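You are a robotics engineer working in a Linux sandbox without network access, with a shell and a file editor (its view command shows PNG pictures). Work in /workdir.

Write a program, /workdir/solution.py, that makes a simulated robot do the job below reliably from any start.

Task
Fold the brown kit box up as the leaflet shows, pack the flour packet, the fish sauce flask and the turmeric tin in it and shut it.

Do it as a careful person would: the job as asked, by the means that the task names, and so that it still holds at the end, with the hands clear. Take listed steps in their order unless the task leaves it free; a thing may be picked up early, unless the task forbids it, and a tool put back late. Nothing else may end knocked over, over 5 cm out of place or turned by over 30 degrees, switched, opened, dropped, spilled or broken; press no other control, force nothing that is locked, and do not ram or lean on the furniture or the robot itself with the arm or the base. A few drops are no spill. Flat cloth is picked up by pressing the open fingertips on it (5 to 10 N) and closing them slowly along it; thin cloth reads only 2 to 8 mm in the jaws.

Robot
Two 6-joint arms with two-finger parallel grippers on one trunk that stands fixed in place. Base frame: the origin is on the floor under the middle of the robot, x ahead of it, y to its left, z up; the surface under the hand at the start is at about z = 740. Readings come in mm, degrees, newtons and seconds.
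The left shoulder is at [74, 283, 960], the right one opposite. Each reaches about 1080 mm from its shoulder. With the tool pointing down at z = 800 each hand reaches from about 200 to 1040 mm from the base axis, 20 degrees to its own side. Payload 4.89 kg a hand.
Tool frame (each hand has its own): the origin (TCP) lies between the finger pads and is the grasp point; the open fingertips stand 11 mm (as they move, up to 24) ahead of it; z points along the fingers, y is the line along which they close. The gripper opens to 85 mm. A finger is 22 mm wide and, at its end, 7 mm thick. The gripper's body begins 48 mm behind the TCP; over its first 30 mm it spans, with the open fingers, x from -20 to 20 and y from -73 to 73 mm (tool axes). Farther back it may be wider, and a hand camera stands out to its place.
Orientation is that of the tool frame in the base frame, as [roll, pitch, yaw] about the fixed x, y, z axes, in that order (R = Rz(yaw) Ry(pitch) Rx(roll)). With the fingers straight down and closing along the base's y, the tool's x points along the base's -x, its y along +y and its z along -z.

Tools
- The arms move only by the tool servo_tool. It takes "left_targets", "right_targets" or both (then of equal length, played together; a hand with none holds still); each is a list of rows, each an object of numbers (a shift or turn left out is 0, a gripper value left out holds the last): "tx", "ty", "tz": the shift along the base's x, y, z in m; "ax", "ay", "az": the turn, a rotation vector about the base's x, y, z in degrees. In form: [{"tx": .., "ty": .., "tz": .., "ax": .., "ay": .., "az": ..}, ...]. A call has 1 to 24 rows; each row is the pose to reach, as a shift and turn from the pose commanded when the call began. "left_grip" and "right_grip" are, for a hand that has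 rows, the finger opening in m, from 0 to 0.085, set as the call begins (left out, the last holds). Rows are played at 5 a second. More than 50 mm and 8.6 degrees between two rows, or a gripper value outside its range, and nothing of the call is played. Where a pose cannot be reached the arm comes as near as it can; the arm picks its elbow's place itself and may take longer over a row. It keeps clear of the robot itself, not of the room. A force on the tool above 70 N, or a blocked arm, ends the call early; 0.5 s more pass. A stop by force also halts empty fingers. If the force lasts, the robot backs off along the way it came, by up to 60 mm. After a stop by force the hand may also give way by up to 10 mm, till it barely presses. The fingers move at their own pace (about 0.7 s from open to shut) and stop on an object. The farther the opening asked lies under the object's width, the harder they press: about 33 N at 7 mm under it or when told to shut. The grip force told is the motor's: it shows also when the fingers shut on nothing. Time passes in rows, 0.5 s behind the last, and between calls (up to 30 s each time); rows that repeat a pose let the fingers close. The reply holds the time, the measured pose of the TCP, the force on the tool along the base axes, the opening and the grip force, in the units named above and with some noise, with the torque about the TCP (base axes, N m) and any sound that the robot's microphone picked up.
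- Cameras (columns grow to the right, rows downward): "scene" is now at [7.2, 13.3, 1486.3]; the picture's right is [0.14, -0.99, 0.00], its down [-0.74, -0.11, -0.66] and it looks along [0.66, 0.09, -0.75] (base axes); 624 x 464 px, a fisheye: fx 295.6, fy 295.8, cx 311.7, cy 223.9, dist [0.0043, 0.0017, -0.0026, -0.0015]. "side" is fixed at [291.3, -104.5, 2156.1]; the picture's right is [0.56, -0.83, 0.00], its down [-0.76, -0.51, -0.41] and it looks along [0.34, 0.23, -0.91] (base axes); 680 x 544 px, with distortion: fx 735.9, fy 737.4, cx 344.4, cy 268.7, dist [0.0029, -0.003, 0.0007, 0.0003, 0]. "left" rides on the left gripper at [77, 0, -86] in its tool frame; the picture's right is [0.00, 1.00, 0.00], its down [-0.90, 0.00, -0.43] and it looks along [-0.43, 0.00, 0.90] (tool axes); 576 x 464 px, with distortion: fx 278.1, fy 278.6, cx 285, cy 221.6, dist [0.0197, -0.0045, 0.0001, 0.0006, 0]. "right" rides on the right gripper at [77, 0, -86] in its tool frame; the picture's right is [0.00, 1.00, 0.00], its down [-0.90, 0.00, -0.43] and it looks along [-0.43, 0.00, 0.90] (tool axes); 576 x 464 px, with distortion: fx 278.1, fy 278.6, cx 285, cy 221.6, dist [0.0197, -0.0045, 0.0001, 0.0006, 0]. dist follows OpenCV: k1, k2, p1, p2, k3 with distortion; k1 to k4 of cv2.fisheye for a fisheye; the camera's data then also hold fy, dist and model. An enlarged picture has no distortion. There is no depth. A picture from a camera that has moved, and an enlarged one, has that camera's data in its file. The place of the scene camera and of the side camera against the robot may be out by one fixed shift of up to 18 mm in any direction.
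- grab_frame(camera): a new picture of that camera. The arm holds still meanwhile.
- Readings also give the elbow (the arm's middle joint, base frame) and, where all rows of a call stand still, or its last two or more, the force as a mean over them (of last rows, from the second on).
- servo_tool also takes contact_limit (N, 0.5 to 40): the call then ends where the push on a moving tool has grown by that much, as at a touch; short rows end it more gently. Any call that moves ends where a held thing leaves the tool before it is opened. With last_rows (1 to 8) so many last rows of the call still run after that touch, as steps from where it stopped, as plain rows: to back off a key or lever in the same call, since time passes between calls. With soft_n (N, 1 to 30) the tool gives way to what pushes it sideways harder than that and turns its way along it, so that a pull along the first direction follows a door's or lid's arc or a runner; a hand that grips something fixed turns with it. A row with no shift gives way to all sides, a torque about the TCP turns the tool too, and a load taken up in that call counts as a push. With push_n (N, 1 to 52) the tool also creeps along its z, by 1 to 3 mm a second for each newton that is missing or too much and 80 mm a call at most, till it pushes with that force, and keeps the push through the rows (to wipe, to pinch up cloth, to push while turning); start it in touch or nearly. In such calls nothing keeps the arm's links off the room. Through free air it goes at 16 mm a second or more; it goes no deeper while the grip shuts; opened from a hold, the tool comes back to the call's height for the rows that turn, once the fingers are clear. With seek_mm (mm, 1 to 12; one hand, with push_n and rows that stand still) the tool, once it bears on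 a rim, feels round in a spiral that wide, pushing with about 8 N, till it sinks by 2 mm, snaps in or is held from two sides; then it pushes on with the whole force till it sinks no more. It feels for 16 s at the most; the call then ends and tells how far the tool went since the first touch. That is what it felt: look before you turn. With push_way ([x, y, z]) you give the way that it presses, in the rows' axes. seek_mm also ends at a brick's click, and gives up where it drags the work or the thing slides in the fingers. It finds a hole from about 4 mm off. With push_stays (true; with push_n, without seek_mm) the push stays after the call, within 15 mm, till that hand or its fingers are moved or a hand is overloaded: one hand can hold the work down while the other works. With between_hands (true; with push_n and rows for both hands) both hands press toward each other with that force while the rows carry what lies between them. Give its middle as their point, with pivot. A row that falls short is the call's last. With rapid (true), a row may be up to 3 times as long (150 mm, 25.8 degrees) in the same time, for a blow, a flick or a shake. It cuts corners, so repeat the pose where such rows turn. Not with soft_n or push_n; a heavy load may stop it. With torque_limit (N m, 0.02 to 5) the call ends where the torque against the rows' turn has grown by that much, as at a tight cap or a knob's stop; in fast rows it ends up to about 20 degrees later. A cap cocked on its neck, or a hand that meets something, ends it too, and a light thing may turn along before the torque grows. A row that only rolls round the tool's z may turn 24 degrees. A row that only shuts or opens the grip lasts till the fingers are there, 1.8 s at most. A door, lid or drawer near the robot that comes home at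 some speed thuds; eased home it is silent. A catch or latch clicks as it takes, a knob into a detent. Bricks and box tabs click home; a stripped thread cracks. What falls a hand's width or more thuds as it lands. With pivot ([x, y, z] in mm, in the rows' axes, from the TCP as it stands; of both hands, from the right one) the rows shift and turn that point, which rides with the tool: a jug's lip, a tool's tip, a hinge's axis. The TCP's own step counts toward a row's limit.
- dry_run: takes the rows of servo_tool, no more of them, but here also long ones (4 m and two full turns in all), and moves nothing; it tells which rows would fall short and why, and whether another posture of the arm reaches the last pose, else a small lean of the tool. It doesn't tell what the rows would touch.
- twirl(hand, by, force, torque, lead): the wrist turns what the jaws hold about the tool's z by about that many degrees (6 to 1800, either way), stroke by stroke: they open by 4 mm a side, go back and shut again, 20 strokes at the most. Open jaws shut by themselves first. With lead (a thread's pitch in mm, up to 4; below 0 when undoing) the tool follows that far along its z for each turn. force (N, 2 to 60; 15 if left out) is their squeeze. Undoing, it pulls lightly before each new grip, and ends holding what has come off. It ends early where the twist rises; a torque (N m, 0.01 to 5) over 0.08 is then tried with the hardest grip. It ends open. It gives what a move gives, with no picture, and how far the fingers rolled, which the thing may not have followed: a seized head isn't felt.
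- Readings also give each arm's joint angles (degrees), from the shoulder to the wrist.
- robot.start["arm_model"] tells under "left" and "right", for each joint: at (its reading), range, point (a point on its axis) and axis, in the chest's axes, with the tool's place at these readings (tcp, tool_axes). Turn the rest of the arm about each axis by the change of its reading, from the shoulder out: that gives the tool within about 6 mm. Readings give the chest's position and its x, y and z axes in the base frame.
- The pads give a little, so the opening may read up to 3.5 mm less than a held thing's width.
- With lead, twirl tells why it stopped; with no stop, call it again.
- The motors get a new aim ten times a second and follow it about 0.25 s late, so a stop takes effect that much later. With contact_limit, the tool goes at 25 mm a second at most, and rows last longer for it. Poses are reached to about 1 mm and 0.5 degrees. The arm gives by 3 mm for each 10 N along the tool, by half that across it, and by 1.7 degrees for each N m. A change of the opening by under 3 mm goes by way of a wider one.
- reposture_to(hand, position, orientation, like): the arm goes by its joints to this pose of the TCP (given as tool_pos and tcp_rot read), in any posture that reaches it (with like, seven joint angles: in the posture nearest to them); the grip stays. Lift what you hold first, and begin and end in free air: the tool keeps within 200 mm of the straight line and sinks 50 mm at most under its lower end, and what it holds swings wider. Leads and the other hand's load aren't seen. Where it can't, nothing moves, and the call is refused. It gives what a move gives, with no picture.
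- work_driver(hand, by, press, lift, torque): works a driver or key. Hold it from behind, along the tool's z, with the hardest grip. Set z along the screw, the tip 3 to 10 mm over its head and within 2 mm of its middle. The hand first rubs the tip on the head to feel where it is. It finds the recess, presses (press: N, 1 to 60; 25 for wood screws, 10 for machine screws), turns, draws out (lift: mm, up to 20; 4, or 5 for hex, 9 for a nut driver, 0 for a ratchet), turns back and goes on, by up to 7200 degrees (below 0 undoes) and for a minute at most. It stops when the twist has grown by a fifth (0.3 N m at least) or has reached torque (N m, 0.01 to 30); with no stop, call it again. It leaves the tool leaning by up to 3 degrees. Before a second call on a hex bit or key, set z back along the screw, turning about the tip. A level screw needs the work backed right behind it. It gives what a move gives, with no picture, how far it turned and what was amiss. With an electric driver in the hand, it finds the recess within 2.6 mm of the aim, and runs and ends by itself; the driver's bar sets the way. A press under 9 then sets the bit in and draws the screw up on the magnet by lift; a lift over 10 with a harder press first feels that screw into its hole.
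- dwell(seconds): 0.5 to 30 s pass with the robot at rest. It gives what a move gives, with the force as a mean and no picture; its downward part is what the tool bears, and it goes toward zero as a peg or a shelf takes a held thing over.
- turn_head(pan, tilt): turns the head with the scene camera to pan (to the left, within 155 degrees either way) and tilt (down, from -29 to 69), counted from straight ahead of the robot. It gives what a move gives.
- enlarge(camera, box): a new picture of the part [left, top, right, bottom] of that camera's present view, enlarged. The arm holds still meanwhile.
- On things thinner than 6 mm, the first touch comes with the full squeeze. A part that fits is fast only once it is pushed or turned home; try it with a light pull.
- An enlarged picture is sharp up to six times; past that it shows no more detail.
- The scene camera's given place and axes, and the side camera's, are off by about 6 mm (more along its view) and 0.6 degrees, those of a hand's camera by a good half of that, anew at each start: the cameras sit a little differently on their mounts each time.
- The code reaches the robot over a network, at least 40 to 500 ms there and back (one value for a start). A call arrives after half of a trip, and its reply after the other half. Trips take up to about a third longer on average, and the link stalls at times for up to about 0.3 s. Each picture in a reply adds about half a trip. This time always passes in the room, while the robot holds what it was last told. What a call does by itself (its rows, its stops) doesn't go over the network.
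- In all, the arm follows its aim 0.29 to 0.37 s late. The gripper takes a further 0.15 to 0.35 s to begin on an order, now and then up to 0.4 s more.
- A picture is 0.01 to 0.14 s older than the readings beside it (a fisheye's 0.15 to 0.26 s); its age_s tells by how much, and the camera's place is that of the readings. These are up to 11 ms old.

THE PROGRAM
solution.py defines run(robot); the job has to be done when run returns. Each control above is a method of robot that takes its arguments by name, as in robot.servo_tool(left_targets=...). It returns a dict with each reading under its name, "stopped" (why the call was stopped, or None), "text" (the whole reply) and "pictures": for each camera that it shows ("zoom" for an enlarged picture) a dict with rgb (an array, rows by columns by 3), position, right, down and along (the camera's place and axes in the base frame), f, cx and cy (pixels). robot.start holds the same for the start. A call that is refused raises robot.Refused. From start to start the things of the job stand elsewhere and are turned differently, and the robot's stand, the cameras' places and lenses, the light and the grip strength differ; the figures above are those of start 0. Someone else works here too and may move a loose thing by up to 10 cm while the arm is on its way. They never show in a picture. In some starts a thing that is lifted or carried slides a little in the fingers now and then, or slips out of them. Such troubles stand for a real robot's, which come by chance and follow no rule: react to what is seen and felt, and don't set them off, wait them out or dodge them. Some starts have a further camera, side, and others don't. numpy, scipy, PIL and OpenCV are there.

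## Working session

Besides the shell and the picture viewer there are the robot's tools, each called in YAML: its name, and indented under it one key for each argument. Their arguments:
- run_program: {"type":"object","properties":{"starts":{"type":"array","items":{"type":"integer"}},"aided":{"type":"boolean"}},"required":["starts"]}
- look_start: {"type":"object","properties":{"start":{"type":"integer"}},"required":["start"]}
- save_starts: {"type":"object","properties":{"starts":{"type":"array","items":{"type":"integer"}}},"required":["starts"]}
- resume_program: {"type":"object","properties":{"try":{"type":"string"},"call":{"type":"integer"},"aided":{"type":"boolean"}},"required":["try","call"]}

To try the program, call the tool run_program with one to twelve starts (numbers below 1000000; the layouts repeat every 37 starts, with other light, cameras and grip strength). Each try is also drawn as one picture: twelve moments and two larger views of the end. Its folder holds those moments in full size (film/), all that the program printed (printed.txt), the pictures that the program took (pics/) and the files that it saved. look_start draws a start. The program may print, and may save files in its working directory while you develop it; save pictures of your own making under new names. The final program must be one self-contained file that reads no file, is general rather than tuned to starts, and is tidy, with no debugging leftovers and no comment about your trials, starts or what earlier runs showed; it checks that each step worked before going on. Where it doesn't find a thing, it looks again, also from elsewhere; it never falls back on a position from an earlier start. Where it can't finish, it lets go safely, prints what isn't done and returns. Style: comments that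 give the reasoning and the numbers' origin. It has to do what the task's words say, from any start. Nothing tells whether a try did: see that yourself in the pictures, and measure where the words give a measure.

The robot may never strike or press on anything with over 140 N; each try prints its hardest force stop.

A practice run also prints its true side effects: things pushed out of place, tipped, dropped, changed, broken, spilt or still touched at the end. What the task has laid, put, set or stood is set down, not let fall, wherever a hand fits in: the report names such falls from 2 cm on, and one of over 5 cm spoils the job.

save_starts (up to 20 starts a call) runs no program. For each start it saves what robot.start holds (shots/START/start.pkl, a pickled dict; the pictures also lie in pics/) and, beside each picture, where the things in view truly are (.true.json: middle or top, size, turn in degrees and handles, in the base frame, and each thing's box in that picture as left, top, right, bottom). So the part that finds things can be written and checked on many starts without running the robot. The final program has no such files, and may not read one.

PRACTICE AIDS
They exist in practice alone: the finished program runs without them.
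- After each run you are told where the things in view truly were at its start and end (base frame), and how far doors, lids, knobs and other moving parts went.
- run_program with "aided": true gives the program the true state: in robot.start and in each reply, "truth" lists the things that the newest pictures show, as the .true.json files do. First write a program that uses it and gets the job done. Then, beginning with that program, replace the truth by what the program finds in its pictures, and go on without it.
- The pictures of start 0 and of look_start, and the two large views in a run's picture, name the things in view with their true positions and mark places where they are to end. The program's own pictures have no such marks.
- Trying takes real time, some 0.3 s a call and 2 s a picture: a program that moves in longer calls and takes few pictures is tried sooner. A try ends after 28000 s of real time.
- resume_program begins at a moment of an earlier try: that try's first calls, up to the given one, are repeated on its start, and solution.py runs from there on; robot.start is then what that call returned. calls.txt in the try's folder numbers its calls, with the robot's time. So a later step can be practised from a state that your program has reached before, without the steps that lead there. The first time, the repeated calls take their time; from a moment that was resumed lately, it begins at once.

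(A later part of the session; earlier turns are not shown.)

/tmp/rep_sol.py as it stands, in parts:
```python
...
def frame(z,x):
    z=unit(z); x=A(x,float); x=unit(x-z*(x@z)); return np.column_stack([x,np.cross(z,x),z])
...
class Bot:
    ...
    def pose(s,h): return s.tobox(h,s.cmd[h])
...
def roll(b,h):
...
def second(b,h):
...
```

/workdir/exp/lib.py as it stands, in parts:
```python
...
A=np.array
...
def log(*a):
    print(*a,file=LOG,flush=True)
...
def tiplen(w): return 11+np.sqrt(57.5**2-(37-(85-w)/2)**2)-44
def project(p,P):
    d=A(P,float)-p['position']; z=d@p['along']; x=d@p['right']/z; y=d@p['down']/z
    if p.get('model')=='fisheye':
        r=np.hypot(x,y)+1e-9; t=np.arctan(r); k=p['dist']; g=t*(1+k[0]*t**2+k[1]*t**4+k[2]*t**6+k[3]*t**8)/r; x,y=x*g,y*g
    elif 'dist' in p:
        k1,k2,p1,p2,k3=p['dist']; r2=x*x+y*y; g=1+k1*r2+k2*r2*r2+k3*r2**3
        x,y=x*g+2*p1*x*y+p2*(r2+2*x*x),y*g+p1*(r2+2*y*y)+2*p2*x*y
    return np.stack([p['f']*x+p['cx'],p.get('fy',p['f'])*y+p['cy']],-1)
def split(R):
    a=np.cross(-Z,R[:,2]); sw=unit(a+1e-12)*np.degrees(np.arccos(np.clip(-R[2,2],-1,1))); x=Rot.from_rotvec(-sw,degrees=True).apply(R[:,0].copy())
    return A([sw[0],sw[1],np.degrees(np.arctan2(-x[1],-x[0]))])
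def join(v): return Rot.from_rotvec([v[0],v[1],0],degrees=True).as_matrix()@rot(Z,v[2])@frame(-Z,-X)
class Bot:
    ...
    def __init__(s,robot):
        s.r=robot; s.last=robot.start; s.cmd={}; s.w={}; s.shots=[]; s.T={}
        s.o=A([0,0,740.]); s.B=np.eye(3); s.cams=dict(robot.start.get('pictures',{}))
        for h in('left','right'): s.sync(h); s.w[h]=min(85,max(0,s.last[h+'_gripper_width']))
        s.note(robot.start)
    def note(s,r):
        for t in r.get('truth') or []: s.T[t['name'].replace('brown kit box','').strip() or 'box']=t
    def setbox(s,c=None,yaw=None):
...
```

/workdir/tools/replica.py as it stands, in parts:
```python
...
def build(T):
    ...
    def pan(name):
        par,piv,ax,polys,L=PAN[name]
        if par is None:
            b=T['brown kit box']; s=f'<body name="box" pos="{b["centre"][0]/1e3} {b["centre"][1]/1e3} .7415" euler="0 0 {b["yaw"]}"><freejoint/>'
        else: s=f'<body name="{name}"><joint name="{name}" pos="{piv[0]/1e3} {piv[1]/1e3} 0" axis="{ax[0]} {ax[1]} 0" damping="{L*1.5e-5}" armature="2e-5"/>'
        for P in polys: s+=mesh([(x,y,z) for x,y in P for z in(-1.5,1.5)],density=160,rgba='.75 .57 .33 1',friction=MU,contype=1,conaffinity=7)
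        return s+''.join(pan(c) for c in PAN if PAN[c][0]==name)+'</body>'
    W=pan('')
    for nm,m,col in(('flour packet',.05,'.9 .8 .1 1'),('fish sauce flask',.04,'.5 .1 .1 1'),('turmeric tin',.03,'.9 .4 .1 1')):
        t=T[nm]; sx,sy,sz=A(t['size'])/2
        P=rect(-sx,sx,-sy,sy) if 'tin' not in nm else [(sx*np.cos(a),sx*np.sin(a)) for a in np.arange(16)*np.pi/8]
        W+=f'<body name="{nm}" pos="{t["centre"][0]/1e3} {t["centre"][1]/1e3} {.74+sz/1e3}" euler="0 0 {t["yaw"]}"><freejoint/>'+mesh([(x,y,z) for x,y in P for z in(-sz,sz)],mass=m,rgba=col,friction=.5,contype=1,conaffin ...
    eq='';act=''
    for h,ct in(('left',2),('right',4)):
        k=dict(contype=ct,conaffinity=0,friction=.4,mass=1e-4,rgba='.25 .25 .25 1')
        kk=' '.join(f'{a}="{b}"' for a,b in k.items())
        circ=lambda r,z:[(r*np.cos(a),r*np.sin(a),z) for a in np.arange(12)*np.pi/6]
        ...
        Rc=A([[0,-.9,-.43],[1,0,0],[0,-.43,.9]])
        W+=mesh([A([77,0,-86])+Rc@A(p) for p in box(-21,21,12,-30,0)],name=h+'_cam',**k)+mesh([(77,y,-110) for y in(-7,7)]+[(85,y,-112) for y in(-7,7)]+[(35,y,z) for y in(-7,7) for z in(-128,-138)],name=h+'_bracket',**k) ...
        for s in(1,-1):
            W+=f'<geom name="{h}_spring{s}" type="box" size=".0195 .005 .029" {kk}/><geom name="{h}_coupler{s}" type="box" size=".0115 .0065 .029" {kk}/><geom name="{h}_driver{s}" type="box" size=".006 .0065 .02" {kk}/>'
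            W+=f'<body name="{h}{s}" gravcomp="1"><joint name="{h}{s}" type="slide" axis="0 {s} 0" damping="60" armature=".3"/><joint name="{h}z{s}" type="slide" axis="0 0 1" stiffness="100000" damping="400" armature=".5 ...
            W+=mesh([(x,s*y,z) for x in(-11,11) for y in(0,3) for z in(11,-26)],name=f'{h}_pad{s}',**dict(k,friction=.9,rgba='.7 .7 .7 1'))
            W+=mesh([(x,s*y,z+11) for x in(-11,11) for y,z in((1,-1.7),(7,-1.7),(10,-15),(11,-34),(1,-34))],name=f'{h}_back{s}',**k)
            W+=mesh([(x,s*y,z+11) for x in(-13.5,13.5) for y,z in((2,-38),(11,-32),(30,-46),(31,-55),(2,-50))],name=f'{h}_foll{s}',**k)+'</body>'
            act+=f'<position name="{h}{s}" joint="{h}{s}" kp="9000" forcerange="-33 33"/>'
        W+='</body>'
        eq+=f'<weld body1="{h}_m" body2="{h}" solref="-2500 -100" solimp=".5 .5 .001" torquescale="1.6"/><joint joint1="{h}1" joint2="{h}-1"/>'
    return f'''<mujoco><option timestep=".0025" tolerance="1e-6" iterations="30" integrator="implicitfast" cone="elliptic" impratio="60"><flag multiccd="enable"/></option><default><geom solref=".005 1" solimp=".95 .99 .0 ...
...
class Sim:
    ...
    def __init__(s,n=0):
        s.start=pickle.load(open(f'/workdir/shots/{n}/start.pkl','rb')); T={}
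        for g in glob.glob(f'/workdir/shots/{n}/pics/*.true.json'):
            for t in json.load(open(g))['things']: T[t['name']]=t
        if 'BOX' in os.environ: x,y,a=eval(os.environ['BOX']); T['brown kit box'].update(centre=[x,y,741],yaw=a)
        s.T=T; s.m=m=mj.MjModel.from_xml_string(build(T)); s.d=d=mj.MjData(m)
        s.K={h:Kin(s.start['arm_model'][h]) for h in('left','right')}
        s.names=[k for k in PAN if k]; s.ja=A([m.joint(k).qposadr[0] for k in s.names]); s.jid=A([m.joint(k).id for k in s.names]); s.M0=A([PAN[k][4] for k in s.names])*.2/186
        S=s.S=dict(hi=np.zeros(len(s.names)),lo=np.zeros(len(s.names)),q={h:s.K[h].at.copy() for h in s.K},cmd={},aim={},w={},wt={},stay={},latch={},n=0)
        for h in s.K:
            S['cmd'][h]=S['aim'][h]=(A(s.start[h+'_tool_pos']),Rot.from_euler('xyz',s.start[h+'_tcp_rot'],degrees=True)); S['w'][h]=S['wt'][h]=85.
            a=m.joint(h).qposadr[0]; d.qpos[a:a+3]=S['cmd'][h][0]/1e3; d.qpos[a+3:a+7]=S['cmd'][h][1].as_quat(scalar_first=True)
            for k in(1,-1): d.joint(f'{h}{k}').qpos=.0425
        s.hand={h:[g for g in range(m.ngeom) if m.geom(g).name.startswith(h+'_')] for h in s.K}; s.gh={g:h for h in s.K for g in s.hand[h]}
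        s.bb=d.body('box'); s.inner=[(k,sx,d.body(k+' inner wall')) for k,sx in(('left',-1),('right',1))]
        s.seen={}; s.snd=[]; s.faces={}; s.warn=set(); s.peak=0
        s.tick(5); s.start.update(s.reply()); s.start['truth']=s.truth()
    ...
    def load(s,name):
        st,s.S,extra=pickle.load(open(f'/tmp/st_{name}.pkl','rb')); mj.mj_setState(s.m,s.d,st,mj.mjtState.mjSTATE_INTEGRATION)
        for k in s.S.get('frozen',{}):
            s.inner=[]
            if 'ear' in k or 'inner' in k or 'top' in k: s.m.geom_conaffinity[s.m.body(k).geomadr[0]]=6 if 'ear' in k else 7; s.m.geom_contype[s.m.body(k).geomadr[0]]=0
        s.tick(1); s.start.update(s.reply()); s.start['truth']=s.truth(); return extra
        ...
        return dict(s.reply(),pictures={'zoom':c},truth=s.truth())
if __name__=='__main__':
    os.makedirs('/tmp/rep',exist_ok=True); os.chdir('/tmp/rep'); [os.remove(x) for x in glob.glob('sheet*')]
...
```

View /workdir/pics/goods.jpg

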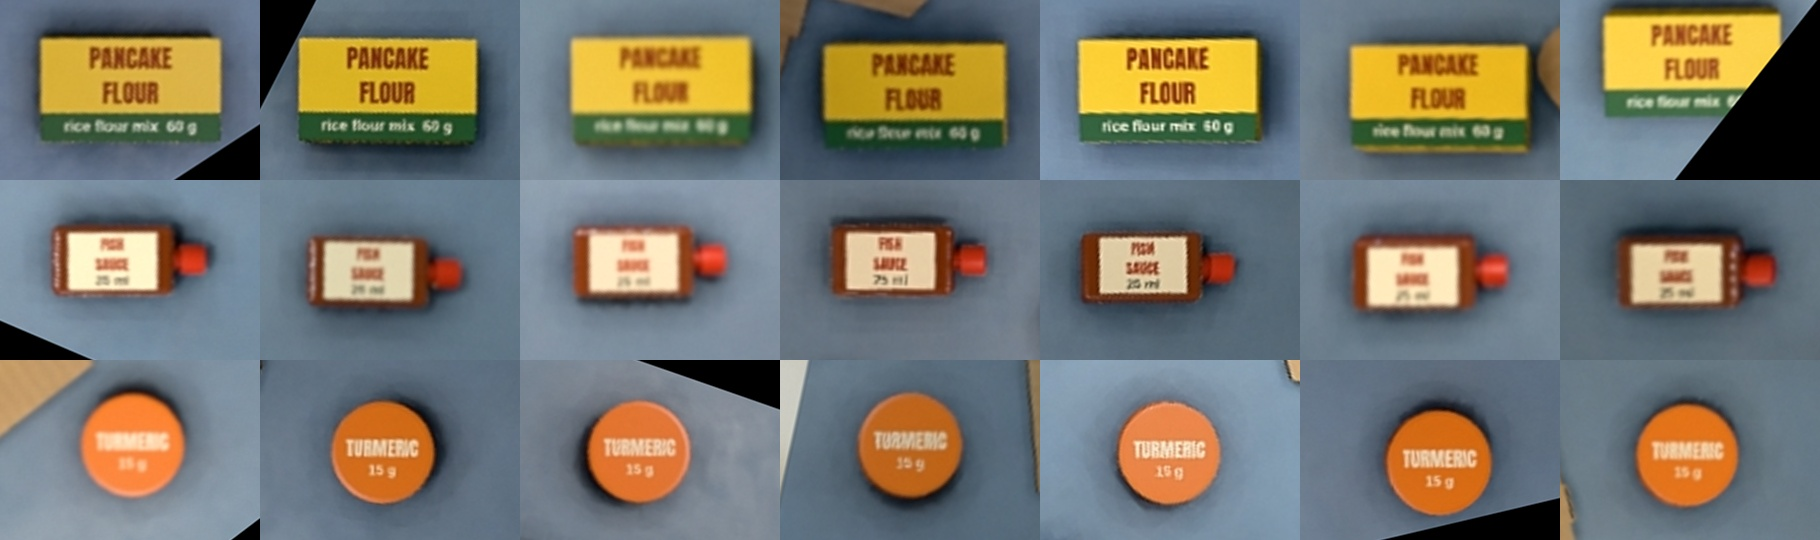

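```bash
cd /workdir; cat > /tmp/col.py <<'E'
import pickle,numpy as np,cv2,json,glob
src=open('/workdir/exp/lib.py').read(); A=np.array
exec(src[src.index('def project'):src.index('def split')])
patch={'flour packet':{'yellow':[(-37,5),(37,5),(37,15),(-37,15)],'green':[(-41,-19),(41,-19),(0,-14)]},'fish sauce flask':{'dark':[(18,8),(18,-8),(-34,0)],'cap':[(31,0)],'label':[(-25,5),(8,5)]},'turmeric tin':{'orange':[(0,15),(0,-19),(15,-12),(-15,-12)]},'brown kit box':{'card':[(0,0),(130,0),(-130,0),(0,180),(0,-95),(0,90)]}}
st={}
for n in range(37):
    s=pickle.load(open(f'shots/{n}/start.pkl','rb'))
    for cam in('scene','left','right'):
        p=s['pictures'][cam]; im=p['rgb'].astype('f4'); T={t['name']:t for t in json.load(open(f'shots/{n}/pics/000_{cam}.true.json'))['things']}
        m=(im[...,2]>im[...,0]*1.15+5)&(im[...,2]>im[...,1]); ref=np.median(im[m],0)
        hs=lambda c:cv2.cvtColor(A([[c]],'f4'),cv2.COLOR_RGB2HSV)[0,0]
        st.setdefault((cam=='scene','table'),[]).append([np.log(ref[0]/ref[2]),np.log(ref[1]/ref[2]),ref[2],*hs(ref)[:2]])
        for nm in patch:
            if nm not in T: continue
            t=T[nm]; a=np.radians(t['yaw']); z=743 if 'box' in nm else 756
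            W=lambda q,d=(0,0):project(p,np.stack([t['centre'][0]+d[0]+q[...,0]*np.cos(a)-q[...,1]*np.sin(a),t['centre'][1]+d[1]+q[...,0]*np.sin(a)+q[...,1]*np.cos(a),z+0*q[...,0]],-1)).astype('f4')
            d=(0,0)
            if 'box' not in nm:
                G=np.stack(np.meshgrid(np.arange(-65,66.),np.arange(-55,56.)),-1); uv=W(G); R=cv2.remap(im,uv[...,0],uv[...,1],1)
                if (R.sum(-1)==0).any(): continue
                k=((R[...,2]<R[...,1]*.8)|(R[...,2]<R[...,0]*.8)).astype('u1'); _,l,S,C=cv2.connectedComponentsWithStats(cv2.morphologyEx(k,cv2.MORPH_CLOSE,np.ones((5,5))))
                if len(S)<2: continue
                j=1+np.argmin(np.abs(C[1:]-[65,55]).sum(1)+1e3*(S[1:,4]<900)); x,y,w,h,_=S[j]
                if abs(w-t['size'][0])>14 or abs(h-t['size'][1])>14: continue
                off=A([x+w/2-65.5,y+h/2-55.5])
            else: off=0
            for c,P in patch[nm].items():
                uv=W(A(P,float)+off)[None]; v=np.median(cv2.remap(im,uv[...,0],uv[...,1],1)[0],0)
                if v.sum()<60: continue
                r=np.log((v+6)/(ref+6)); st.setdefault((cam=='scene',c),[]).append([r[0]-r[2],r[1]-r[2],v.max()/ref[2],*hs(v)[:2],*hs(v/ref*[75,100,125])[:2]])
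for k,v in sorted(st.items(),key=lambda x:x[0][::-1]): print(k,len(v),' '.join(str(x) for x in np.percentile(v,[2,50,98],axis=0).T.round(2).tolist()))
E
python3 /tmp/col.py
```

```text
(False, 'cap') 31 [1.48, 2.36, 3.09] [0.36, 0.91, 1.36] [1.13, 1.37, 1.64] [6.15, 9.57, 11.53] [0.7, 0.9, 0.99] [5.45, 9.92, 12.75] [0.64, 0.88, 0.98]
(True, 'cap') 30 [1.31, 1.87, 2.36] [0.16, 0.46, 0.8] [0.83, 1.0, 1.51] [2.99, 7.3, 357.49] [0.61, 0.8, 0.88] [1.48, 6.28, 357.93] [0.6, 0.8, 0.89]
(False, 'card') 72 [0.82, 0.91, 1.11] [0.46, 0.51, 0.65] [0.83, 1.15, 1.5] [30.91, 33.65, 38.04] [0.41, 0.48, 0.57] [35.43, 39.18, 43.18] [0.29, 0.36, 0.5]
(True, 'card') 37 [0.93, 1.11, 1.27] [0.49, 0.61, 0.73] [0.94, 1.18, 1.49] [30.93, 34.38, 41.84] [0.39, 0.53, 0.64] [29.65, 34.31, 38.65] [0.37, 0.49, 0.59]
(False, 'dark') 31 [0.66, 1.67, 2.32] [0.32, 0.78, 1.38] [0.67, 0.83, 1.9] [15.34, 21.15, 33.83] [0.33, 0.77, 0.93] [14.31, 22.75, 43.68] [0.16, 0.74, 0.91]
(True, 'dark') 30 [0.72, 1.23, 2.59] [0.33, 0.47, 1.14] [0.58, 0.83, 1.82] [9.69, 18.93, 33.36] [0.24, 0.62, 0.98] [9.8, 17.48, 28.87] [0.22, 0.57, 0.97]
(False, 'green') 23 [0.24, 0.39, 1.28] [0.59, 0.78, 1.21] [0.55, 0.64, 1.05] [51.05, 110.38, 129.36] [0.41, 0.54, 0.7] [66.41, 123.68, 137.97] [0.41, 0.52, 0.68]
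(True, 'green') 6 [1.14, 1.51, 1.91] [0.84, 1.33, 1.49] [0.67, 1.09, 1.53] [48.4, 55.34, 75.21] [0.55, 0.76, 0.8] [48.8, 57.34, 74.99] [0.5, 0.72, 0.79]
(False, 'label') 31 [0.48, 0.61, 0.75] [0.29, 0.34, 0.39] [1.45, 1.78, 2.09] [31.66, 40.02, 52.84] [0.2, 0.27, 0.39] [37.09, 62.75, 130.74] [0.08, 0.13, 0.24]
(True, 'label') 30 [0.64, 0.78, 1.05] [0.32, 0.37, 0.49] [1.17, 1.59, 1.95] [26.54, 31.05, 50.34] [0.17, 0.34, 0.51] [21.81, 29.83, 44.58] [0.15, 0.27, 0.46]
(False, 'orange') 31 [1.57, 2.91, 3.36] [0.82, 2.06, 2.49] [1.53, 1.66, 2.07] [22.51, 27.77, 29.7] [0.75, 0.95, 0.99] [25.84, 30.55, 32.15] [0.68, 0.94, 0.99]
(True, 'orange') 4 [2.3, 2.63, 2.94] [1.45, 1.7, 2.04] [1.48, 1.58, 1.94] [27.38, 28.03, 28.58] [0.88, 0.91, 0.96] [27.18, 27.78, 29.47] [0.87, 0.91, 0.95]
(False, 'table') 74 [-0.46, -0.34, -0.2] [-0.2, -0.13, -0.07] [88.38, 130.0, 162.54] [200.64, 207.05, 212.09] [0.18, 0.29, 0.37]
(True, 'table') 37 [-0.64, -0.44, -0.27] [-0.23, -0.15, -0.09] [76.08, 112.0, 140.04] [197.28, 204.0, 210.65] [0.23, 0.35, 0.47]
(False, 'yellow') 23 [0.94, 1.85, 2.53] [0.65, 1.47, 2.11] [1.4, 1.64, 1.94] [41.23, 46.65, 50.27] [0.53, 0.8, 0.91] [49.24, 52.33, 58.53] [0.37, 0.76, 0.9]
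(True, 'yellow') 6 [2.05, 2.19, 2.61] [1.57, 1.74, 2.15] [1.21, 1.35, 1.85] [42.18, 47.7, 50.3] [0.81, 0.86, 0.92] [42.01, 48.49, 52.17] [0.82, 0.85, 0.91]
```

```bash
mkdir -p /workdir/src; cd /workdir; cat > src/a_geometry.py <<'E'
"""Fold the kit box (a roll-end tuck-top carton), pack the three goods in it and shut it.

The order is the leaflet's: back and front wall, ears, side walls, (goods), tuck and wings, lid.

Two things shape all the motions. The blank weighs next to nothing, so one hand has to hold it
while the other folds. And a crease springs back to 0.5 to 0.6 of the angle it was bent to (the
more, the longer it was held), so whatever has to stand by itself is folded far past upright.

Lengths are in mm, angles in degrees, forces in N. Hand poses are (fingertip point, rotation) in
the box frame: the origin is on the table under the middle of the box's floor, X points to the
right, Y toward the lid and Z up.
"""
import re

import cv2
import numpy as np
from scipy.spatial.transform import Rotation

TABLE = 740.0                       # height of the table top, from the task
X, Y, Z = np.eye(3)
HANDS = ("left", "right")
SIDE = {"left": -1, "right": 1}     # the sign of X on each hand's side
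OTHER = {"left": "right", "right": "left"}


class Trouble(Exception):
    """A step did not come out as it should."""


# ---------------------------------------------------------------------------------- geometry

def vec(*values):
    return np.array(values, float)


def unit(v):
    return v / (np.linalg.norm(v, axis=-1, keepdims=True) + 1e-12)


def sin(degrees):
    return np.sin(np.radians(degrees))


def cos(degrees):
    return np.cos(np.radians(degrees))


def wrap(degrees, period=360):
    return (degrees + period / 2) % period - period / 2


def spin(rotation_vector):
    return cv2.Rodrigues(np.radians(rotation_vector))[0]


def rot(axis, degrees):
    return spin(unit(axis) * degrees)


def rotvec(rotation):
    return Rotation.from_matrix(rotation).as_rotvec(degrees=True)


def mix(first, second, share):
    """The rotation that lies this share (0 to 1) of the way from the first to the second."""
    return spin(rotvec(second @ first.T) * np.clip(share, 0, 1)) @ first


def about(centre, turn, pose, shift=0):
    """The pose turned about a point, then shifted."""
    return centre + turn @ (pose[0] - centre) + shift, turn @ pose[1]


# --------------------------------------------------------------------------------- the blank
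# Outlines and creases as measured on pictures of the flat blank. The card is 3 mm thick and
# folds about its middle plane.

MID = 1.5
WALL_Y, LID_Y, TUCK_Y = 56.5, 130.0, 240.0          # creases across the blank
WING_X, EAR_X, OUTER_X, TOP_X, INNER_X = 82.0, 90.0, 93.5, 166.7, 173.2
HEIGHT = MID + LID_Y - WALL_Y                       # of the folded box
EAR = [(90, 59.7), (138.5, 59.7), (142.8, 64.5), (142.8, 111.8), (118.2, 126.1), (90, 127.7)]
WING = [(82, 132.7), (93.5, 134.1), (103.4, 137.8), (113.9, 144.1), (123.8, 152.4),
        (136.6, 166.4), (146.4, 180), (146.4, 211), (82, 234)]
TUCK = [(77.3, 240), (77.3, 287), (74, 296), (67, 303.5), (57, 307)]


def rectangle(x0, x1, y0, y1):
    return np.array([(x0, y0), (x1, y0), (x1, y1), (x0, y1)], float)


def make_panels():
    """name -> (parent, the way it lies from its crease, the crease's distance, convex outline)."""
    panels = {
        "floor": (None, None, None, rectangle(-OUTER_X, OUTER_X, -WALL_Y, WALL_Y)),
        "front": ("floor", -Y, WALL_Y, rectangle(-EAR_X, EAR_X, -LID_Y, -WALL_Y)),
        "back": ("floor", Y, WALL_Y, rectangle(-EAR_X, EAR_X, WALL_Y, LID_Y)),
        "lid": ("back", Y, LID_Y, rectangle(-WING_X, WING_X, LID_Y, TUCK_Y)),
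        "tuck": ("lid", Y, TUCK_Y, np.vstack([TUCK, vec(-1, 1) * TUCK[::-1]])),
    }
    for hand, s in SIDE.items():
        inner = [(INNER_X, -54), (245.3, -51), (245.3, 51), (INNER_X, 54)]
        for name, parent, crease, outline in (
                ("front ear", "front", EAR_X, vec(1, -1) * EAR),
                ("back ear", "back", EAR_X, EAR),
                ("wing", "lid", WING_X, WING),
                ("outer", "floor", OUTER_X, rectangle(OUTER_X, TOP_X, -58, 58)),
                ("top", hand + " outer", TOP_X, rectangle(TOP_X, INNER_X, -54.3, 54.3)),
                ("inner", hand + " top", INNER_X, inner)):
            panels[f"{hand} {name}"] = (parent, X * s, crease, vec(s, 1) * outline)
    return panels


def sides_of(outline):
    """Start, end and outward normal of each side of a convex outline."""
    ends = np.roll(outline, -1, axis=0)
    normals = unit((ends - outline)[:, ::-1] * (1, -1))
    return outline, ends, normals * np.sign(((outline - outline.mean(0)) * normals).sum(1))[:, None]


PANELS = make_panels()
SIDES = {name: sides_of(panel[3]) for name, panel in PANELS.items()}


def make_rim():
    """Points every 5 mm along all panels' sides: panel, place, outward normal, is it a cut edge."""
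    creases = {name: [panel[1:3] for child, panel in PANELS.items()
                      if panel[0] and name in (child, panel[0])] for name in PANELS}
    rim = []
    for index, name in enumerate(PANELS):
        for start, end, normal in zip(*SIDES[name]):
            count = int(np.ceil(np.linalg.norm(end - start) / 5))
            for share in (np.arange(count) + 0.5) / count:
                x, y = start + (end - start) * share
                notch = abs(x) < 14 and y < -120
                tab = abs(x) > 245 and 15 < abs(y) < 45
                cut = all(abs(way @ (x, y, 0) - far) > 0.1 for way, far in creases[name])
                if not notch and not tab:           # these two are not part of the outlines
                    rim.append((index, (x, y, MID), (*normal, 0), cut))
    return [np.array(column) for column in zip(*rim)]


RIM_PANEL, RIM_POINT, RIM_NORMAL, RIM_CUT = make_rim()


def panel_frames(state):
    """Rotations and shifts that take each panel from the flat blank to the base frame.

    The state holds the box's "x", "y" and "yaw", and each panel's fold under its name.
    """
    frames = {"floor": (rot(Z, state["yaw"]), vec(state["x"], state["y"], TABLE))}
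    for name, (parent, way, far, _) in PANELS.items():
        if parent:
            turn, shift = frames[parent]
            fold = spin(vec(way[1], -way[0], 0) * state[name])
            crease = way * far + Z * MID
            frames[name] = turn @ fold, shift + turn @ (crease - fold @ crease)
    return [np.array(column) for column in zip(*frames.values())]


def rim_points(frames, chosen=slice(None), across=0):
    """The rim's points in the base frame, moved across the card's thickness if asked."""
    turns, shifts = (part[RIM_PANEL[chosen]] for part in frames)
    return np.einsum("nij,nj->ni", turns, RIM_POINT[chosen] + np.outer(across, Z)) + shifts


def first_hits(frames, eye, points):
    """The share of the way from the eye to each point at which card is first met (inf: never)."""
    first = np.full(len(points), np.inf)
    for turn, shift, (starts, _, normals) in zip(*frames, SIDES.values()):
        origin, rays = (eye - shift) @ turn, (points - eye) @ turn
        share = (MID - origin[2]) / (rays[:, 2] + 1e-9)
        met = origin[:2] + share[:, None] * rays[:, :2]
        inside = (met @ normals.T <= (starts * normals).sum(1)).all(1) & (share > 0)
        first[inside] = np.minimum(first, share)[inside]
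    return first


def flat_outlines(x, y, yaw):
    """The flat blank's panels as polygons on the table."""
    return [panel[3] @ rot(Z, yaw)[:2, :2].T + (x, y) for panel in PANELS.values()]
E
cat > src/b_vision.py <<'E'


# ------------------------------------------------------------------------------------ seeing

MOUNT = ("dx", "dy", "dz", "rx", "ry", "rz")        # a camera's errors, in its own axes
# Length, width, height and the least area of colour (mm2) that counts as having seen it.
GOODS = {"flour packet": (90, 52, 17, 1200),
         "fish sauce flask": (78, 36, 16, 700),
         "turmeric tin": (51, 51, 16, 700)}


def blank_state():
    """All that is estimated from pictures: the box's pose, its folds, the cameras' errors."""
    mounts = [f"{camera} {error}" for camera in ("scene", *HANDS) for error in MOUNT]
    return dict.fromkeys(["x", "y", "yaw", *list(PANELS)[1:], *mounts], 0.0)


def disc(radius):
    return cv2.getStructuringElement(cv2.MORPH_ELLIPSE, (2 * int(round(radius)) + 1,) * 2)


def grow(mask, radius):
    return cv2.dilate(mask.astype(np.uint8), disc(radius)) > 0


def shrink(mask, radius):
    return ~grow(~mask, radius)


def sample(image, pixels):
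    pixels = pixels.astype(np.float32)
    return cv2.remap(image, pixels[..., 0], pixels[..., 1], cv2.INTER_LINEAR)


class Grid:
    """A raster laid on the table, with columns along the base's x and rows along its y."""

    def __init__(self, centre, half, cell):
        self.cell = cell
        self.corner = np.asarray(centre, float)[:2] - half
        self.points = np.stack(np.meshgrid(*[np.arange(c - h, c + h, cell) for c, h in
                                             zip(centre, np.broadcast_to(half, 2))]), -1)

    def at(self, height):
        return np.dstack([self.points, np.full(self.points.shape[:2], TABLE + height)])

    def draw(self, polygons):
        mask = np.zeros(self.points.shape[:2], np.uint8)
        for polygon in polygons:
            corners = np.round((polygon - self.corner) / self.cell * 16).astype(np.int32)
            cv2.fillConvexPoly(mask, corners, 1, shift=4)
        return mask > 0


class View:
    """One picture with its camera.

    Colours are taken relative to the blue of the table, which cancels each camera's cast and
    brightness. The layers are the log of red/blue, the log of green/blue and the brightness, so
    the table reads (0, 0, 1), card about (1, 0.55, 1.2) and grey or white about (0.4, 0.15, any).
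    """

    def __init__(self, camera, picture):
        self.camera, self.picture = camera, picture
        rgb = cv2.GaussianBlur(picture["rgb"].astype(np.float32), (0, 0), 0.6)
        red, green, blue = np.moveaxis(rgb, -1, 0)
        bluish = (blue > 1.12 * red + 5) & (blue > green) & (blue < 190)
        table = np.median(rgb[bluish], axis=0) if bluish.sum() > 500 else vec(75, 100, 120)
        logs = np.log((rgb + 6) / (table + 6))      # the 6 steadies the ratios of dark pixels
        self.layers = np.dstack([logs[..., 0] - logs[..., 2], logs[..., 1] - logs[..., 2],
                                 rgb.max(-1) / table[2]]).astype(np.float32)

    def mount(self, state):
        """The camera's place and axes, corrected by its estimated errors."""
        errors = vec(*[state[f"{self.camera} {error}"] for error in MOUNT])
        axes = np.array([self.picture[axis] for axis in ("right", "down", "along")], float)
        return self.picture["position"] + errors[:3] @ axes, spin(errors[3:]) @ axes

    def project(self, state, points):
        eye, axes = self.mount(state)
        ray = (points - eye) @ axes.T
        x, y = np.moveaxis(ray[..., :2] / np.maximum(ray[..., 2:], 1), -1, 0)
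        lens, square = self.picture, x * x + y * y
        if lens.get("model") == "fisheye":
            angle = np.arctan(np.sqrt(square))
            scale = angle * np.polyval([*lens["dist"][::-1], 1], angle ** 2) / np.sqrt(square + 1e-12)
            x, y = x * scale, y * scale
        elif "dist" in lens:
            k1, k2, p1, p2, k3 = lens["dist"]
            scale = np.polyval([k3, k2, k1, 1], np.minimum(square, 3))    # holds in the picture only
            x, y = (x * scale + 2 * p1 * x * y + p2 * (square + 2 * x * x),
                    y * scale + 2 * p2 * x * y + p1 * (square + 2 * y * y))
        return np.stack([lens["f"] * x + lens["cx"], lens.get("fy", lens["f"]) * y + lens["cy"]], -1)

    def colours(self, state, points):
        """The three layers at these points; the brightness is 0 outside the picture."""
        return np.moveaxis(sample(self.layers, self.project(state, points)), -1, 0)


def is_table(colours):
    warm, green, bright = colours
    return (warm < 0.22) & (green < 0.22) & (bright > 0.3) & (bright < 1.7)


def is_card(colours):
    warm, green, bright = colours
    return (warm > 0.7) & (green > 0.35 * warm) & (green < 0.72 * warm) & (bright > 0.25)


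def match_edges(view, state, reach):
    """Look for the model's edges in the picture, up to reach mm across each.

    Two kinds show well: the box's outline against the table, and the dark line of a cut edge in
    front of more card. Returns for each edge point that should be visible: its index, its offset
    across the card, the normal in the picture (per mm), and the pixel where it was found (or nan).
    """
    frames, eye = panel_frames(state), view.mount(state)[0]
    middle, turns = rim_points(frames), frames[0][RIM_PANEL]
    outward, face = np.einsum("nij,nj->ni", turns, RIM_NORMAL), turns[:, :, 2]
    ray, along = unit(middle - eye), np.cross(face, outward)
    normal = unit(np.cross(along, ray))
    normal *= np.sign((normal * outward).sum(1))[:, None]
    across = MID * np.sign((normal * face).sum(1))
    outline = np.isinf(first_hits(frames, eye, middle + face * across[:, None] + 3 * normal))
    line = (RIM_CUT & ~outline & ((outward * ray).sum(1) < -0.4)
            & (first_hits(frames, eye, middle + outward) > 0.997))
    index = np.flatnonzero((outline | line) & (np.abs((along * ray).sum(1)) < 0.9))
    outline, across = outline[index], (across * outline)[index]
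    points, normal, along = rim_points(frames, index, across), normal[index], along[index]

    # Colour profiles across each edge in steps of 0.5 mm, averaged along it over the card's flutes.
    pixels = view.project(state, points)
    step, slide = (view.project(state, points + way) - pixels for way in (normal, along))
    offsets = np.arange(-reach - 4, reach + 4.1, 0.5)
    path = pixels[:, None] + offsets[:, None] * step[:, None]
    profile = np.mean([sample(view.layers, path + k * slide[:, None]) for k in range(-3, 4)], 0)
    warm, bright = profile[..., 0], profile[..., 2]
    card = is_card(np.moveaxis(profile, -1, 0))
    clear = (warm < 0.35) & (bright > 0.3)          # a third of the way from table to card

    def shifted(values, steps):
        return values[:, 8 + steps:values.shape[1] - 8 + steps]

    border = (~shifted(clear, 0) & shifted(clear, 1) & shifted(clear, 5)
              & (shifted(card, -4) | shifted(card, -8)))
    valley = ((shifted(bright, 0) <= np.min([shifted(bright, k) for k in range(-3, 4)], 0))
              & (shifted(bright, 0) < 0.8 * np.minimum(shifted(bright, -6), shifted(bright, 6)))
              & shifted(card, -6) & shifted(card, 6))
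    hits = np.where(outline[:, None], border, valley)
    nearest = np.argmin(np.abs(offsets[8:-8]) + 1e3 * ~hits, axis=1)
    found = pixels + step * np.where(hits.any(1), offsets[8:-8][nearest], np.nan)[:, None]
    gauge = slide[:, ::-1] * (1, -1)
    return index, across, gauge / (gauge * step).sum(1)[:, None], found


def misfits(view, state, match):
    """How far (mm) each edge point of the model lies from where it was found."""
    index, across, gauge, found = match
    points = rim_points(panel_frames(state), index, across)
    return ((view.project(state, points) - found) * gauge).sum(1)


def fit_box(views, state, spread, reaches=(12, 8, 5, 3, 2.5)):
    """Adjust the entries named in spread (name: expected error) till model and pictures agree.

    The search narrows step by step, and points that fit badly count less and less, so edges of
    the arms or the goods drop out. Returns the new state and how many points fit within 1.2 mm.
    """
    names, sigma = list(spread), vec(*spread.values())
    start, change = vec(*[state[name] for name in names]), np.zeros(len(names))

    def changed(by):
        return {**state, **dict(zip(names, start + by * sigma))}

    def errors(by):
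        every = np.concatenate([misfits(v, changed(by), m) for v, m in zip(views, matches)])
        return every[~np.isnan(every)]

    for reach in reaches:
        matches = [match_edges(view, changed(change), reach) for view in views]
        error = errors(change)
        slopes = np.array([(errors(change + 0.01 * e) - error) / 0.01 for e in np.eye(len(names))]).T
        step = np.zeros(len(names))
        for _ in range(5):
            # Neighbouring points share their errors, so each counts for only a quarter.
            weight = 0.25 / (1 + ((error + slopes @ step) / (0.3 * reach)) ** 2) ** 2
            step = -np.linalg.solve((slopes.T * weight) @ slopes + np.eye(len(names)),
                                    (slopes.T * weight) @ error + change)
        change += step
    return changed(change), int((np.abs(errors(change)) < 1.2).sum())


def agreement(view, state, panels=PANELS):
    """The number of these panels' edge points that are seen where expected, and their share."""
    match = match_edges(view, state, 2)
    own = np.isin(RIM_PANEL[match[0]], [list(PANELS).index(name) for name in panels])
    seen = int((own & ~np.isnan(match[3][:, 0])).sum())
    return seen, seen / max(own.sum(), 1)


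def search_blank(view, state):
    """The flat blank's rough pose, by sliding and turning its shape over the table."""
    grid, stamp = Grid((750, 0), (750, 900), 6), Grid((0, 0), 330, 6)
    colours = view.colours(state, grid.at(3))
    picture = is_card(colours).astype(np.float32) - is_table(colours)
    best = []
    for yaw in range(-180, 180, 4):
        shape = stamp.draw(flat_outlines(0, 0, yaw))
        scores = cv2.matchTemplate(picture, np.float32(2 * shape) - grow(shape, 4), cv2.TM_CCORR)
        _, score, _, place = cv2.minMaxLoc(scores)
        best.append((score / shape.sum(), *(grid.corner - stamp.corner + grid.cell * vec(*place)), yaw))
    score, x, y, yaw = max(best)
    if score < 0.6:
        raise Trouble("the flat box is not in view")
    return {**state, "x": x, "y": y, "yaw": yaw}


def goods_colour(name, colours):
    """Where the colours are those of this thing: yellow or green, dark or bright red, orange."""
    warm, green, bright = colours
    red = warm - green
    if name == "flour packet":
        return (green > 0.5) & (green > 0.69 * warm) & (bright > 0.3)
    orange = (red > 0.62) & (green > 0.42 * warm) & (warm > 1.35) & (bright > 1.25)
    return orange if name == "turmeric tin" else (red > 0.66) & (green < 0.56 * warm) & ~orange


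def find_good(view, state, name, grid, allowed=True):
    """Middle, direction of the long side, length and width of a thing on the table, or None."""
    length, width, height, least = GOODS[name]
    top = view.colours(state, grid.at(height))
    mask = goods_colour(name, top) & allowed
    if name == "fish sauce flask":
        # The print on the packet and the tin's shaded rim are dark red too.
        for other in ("flour packet", "turmeric tin"):
            mask &= ~grow(shrink(goods_colour(other, top), 3 / grid.cell), 18 / grid.cell)
        label = (top[2] > 1.15) & (top[0] > 0.3) & ~is_card(top)
        mask = shrink(grow(mask | label & grow(mask, 14 / grid.cell), 2 / grid.cell), 4 / grid.cell)
        mask = grow(mask, 2 / grid.cell) & allowed
    # A thing's sides lean away from the camera. Its footprint is what it covers both at the
    # height of its top and at that of the table.
    mask = shrink(grow(mask, 4 / grid.cell), 4 / grid.cell) & ~is_table(view.colours(state, grid.at(0)))
    mask = grow(shrink(mask, 3 / grid.cell), 3 / grid.cell)
    blobs = []
    for contour in cv2.findContours(mask.astype(np.uint8), cv2.RETR_EXTERNAL, cv2.CHAIN_APPROX_NONE)[0]:
        middle, size, angle = cv2.minAreaRect(contour)
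        size, area = vec(*size) * grid.cell, cv2.contourArea(cv2.convexHull(contour)) * grid.cell ** 2
        if area > least and size.max() < length + 20 and size.min() < width + 20:
            blobs.append((area, grid.corner + vec(*middle) * grid.cell,
                          angle + 90 * (size[1] > size[0]), size.max(), size.min()))
    return max(blobs, key=lambda blob: blob[0])[1:] if blobs else None


def find_table_edge(views, state):
    """The table's front edge as (x at y = 0, dx/dy), from cameras that hang over the table."""
    grid = Grid((600, state["y"]), (350, 400), 2)
    points = []
    for view in views:
        colours = view.colours(state, grid.at(0))
        table, floor = is_table(colours), (colours[0] > 0.3) & (colours[2] > 0.4) & ~is_card(colours)
        edge = np.all([np.roll(floor, k, 1) for k in (2, 5, 9)]
                      + [np.roll(table, -k, 1) for k in (0, 4, 8)] + [~np.roll(table, 1, 1)], 0)
        points.append(grid.points[edge & (grid.points[..., 0] < view.mount(state)[0][0] - 20)])
    points = np.vstack(points)
    if len(points) < 60:
        raise Trouble("the table's edge is not in view")
    line, near = vec(0, np.median(points[:, 0])), None
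    for limit in (20, 8, 4):
        near = np.abs(points[:, 0] - np.polyval(line, points[:, 1])) < limit
        if near.sum() < 40:
            raise Trouble("the table's edge is not clear")
        line = np.polyfit(points[near, 1], points[near, 0], 1)
    return line[1], line[0]
E
cat > tools/tv1.py <<'E'
import sys,pickle,json,glob,time
exec(open('/workdir/src/a_geometry.py').read()+open('/workdir/src/b_vision.py').read())
np.set_printoptions(suppress=True,precision=1)
def draw(view,st,reach=3,k=2):
    im=cv2.resize(view.picture['rgb'],None,fx=k,fy=k); m=match_edges(view,st,reach); px=view.project(st,rim_points(panel_frames(st),m[0],m[1]))
    for p,f,a in zip(px,m[3],m[1]): cv2.circle(im,tuple(np.int32(np.clip((p+.5)*k-.5,-999,9999)*8)),10,(255,0,0) if np.isnan(f[0]) else (0,255,0) if a else (255,255,255),-1,16,3)
    return im
def load(n):
    s=pickle.load(open(f'/workdir/shots/{n}/start.pkl','rb')); T={}
    for g in glob.glob(f'/workdir/shots/{n}/pics/*.true.json'):
        for t in json.load(open(g))['things']: T[t['name']]=t
    return s,T
def mounts(*cams): return {f'{c} {e}':((12 if c=='scene' else 3) if e[0]=='d' else (.6 if c=='scene' else .35)) for c in cams for e in MOUNT}
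if __name__=='__main__':
  for n in range(37):
    s,T=load(n); V={c:View(c,s['pictures'][c]) for c in('scene','left','right')}; b=T['brown kit box']; t0=time.time()
    st=search_blank(V['scene'],blank_state()); E=lambda st:vec(st['x']-b['centre'][0],st['y']-b['centre'][1],wrap(st['yaw']-b['yaw'])); e0=E(st)
    st,k=fit_box([V['left'],V['right']],st,dict(x=20,y=20,yaw=3),(30,20,12,8,5)); e1=E(st)
    st,k=fit_box([V['scene']],st,mounts('scene'),(30,20,12,8,5))
    st,k=fit_box(list(V.values()),st,dict(x=20,y=20,yaw=3,**mounts('scene','left','right')),(8,5,3,2.5))
    try: ed=find_table_edge([V['left'],V['right']],st); ed=(round(ed[0]),round(np.degrees(ed[1]),1))
    except Trouble as e: ed=None
    out=[]
    for nm in GOODS:
        t=T[nm]; G=Grid((750,0),(400,750),2); al=(G.points[...,0]>(ed[0] if ed else 380)-15)&~grow(G.draw(flat_outlines(st['x'],st['y'],st['yaw'])),1)
        g=find_good(V['scene'],st,nm,G,al); h=find_good(V['left' if 'flour' in nm else 'right'],st,nm,Grid(t['centre'][:2],130,1))
        f=lambda g:None if g is None else '(%.0f %.0f a%.0f %.0fx%.0f)'%(*(g[0]-t['centre'][:2]),wrap(g[1]-t['yaw'],180)*('tin' not in nm),g[2],g[3])
        out+=[f(g),f(h)]
    print(n,e0,E(st),[round(agreement(v,st)[1],2) for v in V.values()].__repr__().replace('np.float64',''),ed,*out,'%.1fs'%(time.time()-t0))
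E
python3 tools/tv1.py
```

```text
0 [23. -8.  2.] [ 1.4 -0.3 -0.1] [(0.25), (0.67), (0.74)] None (0 -2 a-3 95x49) (1 -2 a-0 92x53) None (-1 -1 a1 74x31) (-2 3 a0 50x46) (-0 0 a0 49x48) 2.6s
1 [10.  3.  2.] [-2.5  0.9  0.1] [(0.32), (0.73), (0.56)] None (-4 -3 a1 92x56) (-4 0 a1 94x55) None (-3 0 a0 75x32) (-3 6 a0 44x40) (-3 1 a-0 50x49) 2.3s
2 [2. 4. 1.] [-5.  -1.9 -0.3] [(0.46), (0.69), (0.65)] None (-5 -8 a0 94x53) (-6 -4 a0 90x54) None (-6 -4 a-1 77x33) (-6 1 a-0 46x44) (-6 -2 a0 49x49) 2.2s
3 [9. 1. 2.] [-2.1 -0.4 -0. ] [(0.6), (0.75), (0.65)] None (-10 -10 a2 93x49) (-1 -1 a-1 92x55) None (-4 -1 a-0 77x32) (-8 6 a-0 36x35) (-5 -1 a0 49x47) 2.2s
4 [ 8. -7. -1.] [-1.   1.3  0.3] [(0.64), (0.81), (0.43)] None (-3 -6 a-1 95x54) (-1 -1 a-0 93x52) None (-3 -1 a0 78x33) (-4 8 a0 51x47) (-3 0 a-0 50x50) 2.3s
5 [-1. -2.  0.] [ 5.8 -2.4  0.3] [(0.45), (0.53), (0.52)] None (6 -8 a-1 95x53) (8 -5 a1 89x51) None (7 -4 a-0 74x33) (2 1 a0 48x44) (4 -4 a0 49x47) 2.5s
6 [ 1.  7. -1.] [ 1.5 -3.4  0.1] [(0.55), (0.66), (0.81)] (548, np.float64(-0.0)) (-0 -8 a-1 98x59) (2 -3 a-1 91x53) None (0 -4 a-3 75x31) (-2 4 a0 51x47) (1 -2 a-0 50x50) 2.3s
7 [ 3. -2.  0.] [-1.3 -0.  -0.3] [(0.49), (0.6), (0.44)] None (-6 -8 a0 93x50) (-0 0 a0 92x51) None (-2 -4 a0 79x35) (-4 6 a-0 46x44) (-2 -2 a0 49x48) 2.5s
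8 [10.  7.  0.] [ 0.4 -0.9  0.1] [(0.47), (0.53), (0.68)] None (-2 -4 a3 92x59) (2 -0 a-0 91x52) None None (-0 3 a0 48x44) (-0 -0 a0 49x48) 2.2s
9 [25. 15.  2.] [-0.4 -2.8  0.3] [(0.12), (0.63), (0.47)] (547, np.float64(0.1)) (-4 -4 a0 92x53) (-2 -1 a0 91x53) None (-15 4 a-0 46x31) (-2 2 a-0 42x41) (-2 -4 a0 49x48) 2.3s
10 [5. 2. 1.] [1.4 2.5 0.4] [(0.27), (0.72), (0.44)] None (-1 -1 a0 95x52) (1 1 a-0 90x49) None (19 12 a-1 37x30) (-0 4 a-0 51x47) None 2.3s
11 [30.  3.  0.] [-2.6 -1.2 -0.1] [(0.42), (0.78), (0.61)] (494, np.float64(0.0)) (-4 -7 a-0 92x54) (-2 -2 a1 92x54) None (16 -3 a12 36x28) (-1 2 a0 46x44) (-3 -2 a0 49x48) 2.3s
12 [9. 1. 0.] [-2.1  0.9 -0.3] [(0.58), (0.67), (0.44)] None (-3 -5 a0 94x58) (-1 1 a-1 92x54) None (-2 -0 a-1 75x31) (-7 6 a-0 52x47) (-6 2 a-0 49x48) 2.2s
13 [4. 5. 0.] [-3.   0.7 -0. ] [(0.25), (0.78), (0.66)] None (-6 -1 a0 90x53) (-5 -0 a0 93x51) None (-4 18 a4 43x32) (-4 6 a0 42x41) (-4 0 a0 50x48) 2.3s
14 [14.  4. -1.] [1.5 0.7 0.1] [(0.64), (0.54), (0.51)] None (-5 -9 a0 89x55) (2 1 a0 92x52) None (2 -1 a-2 77x32) (2 7 a0 50x48) (2 2 a-0 49x49) 2.4s
15 [22. -4. -1.] [ 1.4  0.2 -0.3] [(0.18), (0.81), (0.48)] (397, np.float64(0.1)) (3 -2 a-0 88x56) None None (-2 -1 a-0 75x32) (1 -2 a0 48x44) (-4 10 a0 48x24) 2.4s
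16 [18.  9.  0.] [-0.6  3.1  0.3] [(0.19), (0.81), (0.66)] None (-5 3 a1 93x54) (-3 3 a-0 92x53) None (-2 3 a-0 76x32) (-3 4 a-0 50x44) (-2 3 a0 50x49) 2.4s
17 [30.  1. -2.] [-0.9 -0.  -0.3] [(0.0), (0.65), (0.59)] None (27 17 a2 94x51) None None (-3 -2 a-0 75x32) None (-3 0 a0 48x48) 2.3s
18 [35. 11.  2.] [3.2 0.1 0.2] [(0.37), (0.62), (0.43)] None (-3 -6 a2 92x55) (1 -2 a0 93x55) None (0 -2 a0 74x33) (4 6 a0 46x44) (2 -0 a-0 50x49) 2.4s
19 [10.  6.  0.] [ 3.9 -1.8 -0.2] [(0.02), (0.55), (0.48)] (502, np.float64(-0.0)) (8 3 a0 97x56) (5 -3 a0 92x53) None (3 -2 a0 76x32) (1 1 a-0 48x46) (12 -12 a-0 46x22) 2.4s
20 [ 6. 10.  0.] [ 1.  -2.   0.1] [(0.43), (0.77), (0.6)] None (-6 -10 a-0 95x52) (-1 -4 a-0 93x52) None (1 -1 a-0 75x33) (2 0 a-0 50x46) (-7 4 a-0 47x22) 2.4s
21 [24.  5. -1.] [-1.8 -1.3  0.3] [(0.71), (0.84), (0.54)] (444, np.float64(-0.0)) (-2 -3 a-0 94x58) (-1 -2 a-0 93x53) None (-2 -4 a-0 76x33) (-3 3 a0 42x42) (-2 -2 a0 49x48) 2.3s
22 [-4. -4. -2.] [ 2.6  0.4 -0.6] [(0.63), (0.84), (0.48)] (450, np.float64(0.0)) (2 -1 a0 93x53) (2 1 a0 92x53) None (1 1 a0 76x32) (0 5 a0 48x46) (2 0 a-0 49x49) 2.3s
23 [3. 6. 1.] [ 0.4 -0.8 -0. ] [(0.5), (0.54), (0.55)] None (0 -6 a-0 93x57) (1 -3 a1 92x53) None (-0 -0 a0 75x32) (-4 3 a-0 48x48) (-1 -1 a-0 50x50) 2.3s
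24 [5. 3. 1.] [0.2 4.  0.4] [(0.34), (0.7), (0.62)] (547, np.float64(-0.2)) (-6 -1 a-1 94x51) (-1 3 a0 93x52) None (-13 -8 a6 39x32) (-2 8 a0 46x44) (0 4 a0 49x49) 2.4s
25 [18.  1.  0.] [-0.8 -0.1  0.4] [(0.11), (0.47), (0.41)] None (-5 1 a-2 95x52) (-3 -2 a-0 88x52) None (-10 -13 a-29 38x37) (-3 1 a0 48x46) (-1 -1 a0 48x48) 2.3s
26 [ 6. 14.  0.] [-1.6  1.4 -0.1] [(0.68), (0.74), (0.64)] (445, np.float64(-0.2)) (-5 -6 a1 93x55) (-2 1 a0 92x53) None (-3 0 a0 75x32) (-1 7 a0 41x40) (-1 0 a0 50x49) 2.4s
27 [19. 16.  0.] [ 2.8  1.6 -0.2] [(0.2), (0.66), (0.43)] None (-1 -1 a0 94x56) (0 -4 a0 90x50) None (6 -3 a-1 75x31) (1 -2 a0 46x44) None 2.4s
28 [14.  3.  2.] [3.  2.1 0.2] [(0.26), (0.81), (0.76)] (449, np.float64(-0.4)) (-1 0 a1 91x57) (2 1 a1 92x52) None (2 2 a-1 76x31) (3 5 a0 48x44) (2 2 a0 49x48) 2.3s
29 [21. -3. -1.] [ 0.5  2.1 -0.4] [(0.66), (0.48), (0.42)] None (-2 -4 a-0 93x51) (2 2 a-0 91x53) None (1 1 a1 74x32) (-1 6 a0 50x47) (1 0 a-0 49x47) 2.5s
30 [20. 10.  2.] [2.2 1.  0.2] [(0.58), (0.7), (0.58)] None (-5 -7 a-0 94x51) (0 0 a0 94x54) None (4 -15 a-29 37x31) (-2 5 a0 46x44) (0 0 a0 49x48) 2.5s
31 [2. 8. 0.] [ 5.5 -1.   0.2] [(0.57), (0.85), (0.41)] None (6 -7 a-1 95x55) (7 -3 a0 93x53) None (-11 11 a16 39x34) (4 4 a-0 38x38) (2 2 a0 51x49) 2.4s
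32 [10.  5. -2.] [ 0.4 -0.8  0. ] [(0.39), (0.76), (0.5)] None (-8 -6 a1 94x58) (-1 -1 a-0 94x55) None (-1 -2 a-1 76x32) (1 3 a0 51x48) (2 -4 a-0 47x45) 2.4s
33 [12.  9.  0.] [ 2.8  4.7 -0.3] [(0.36), (0.82), (0.39)] (450, np.float64(-0.1)) (3 1 a0 94x57) (2 3 a-0 92x54) (2 -12 a-17 34x28) (2 3 a1 77x33) (2 5 a0 48x48) (4 3 a-0 48x47) 2.5s
34 [ 8. -5. -1.] [-0.4  0.  -0.4] [(0.28), (0.75), (0.75)] None (-5 -8 a0 91x52) (-2 -2 a-0 94x52) None None (1 3 a0 48x48) (-2 -0 a0 49x49) 2.4s
35 [13.  5.  0.] [-0.3 -0.5  0.1] [(0.59), (0.58), (0.5)] (546, np.float64(-0.0)) (-7 -9 a-1 93x52) (-1 -3 a-0 93x55) None (-3 -3 a1 76x33) (-1 1 a-0 48x46) (2 -12 a-0 49x27) 2.4s
36 [39.  8.  1.] [-0.4 -3.6 -0.5] [(0.27), (0.85), (0.64)] None (0 -8 a-2 95x47) (1 -5 a-1 91x51) None (-3 -3 a1 75x31) (-2 0 a-0 44x44) (-2 -4 a0 49x49) 2.4s
```

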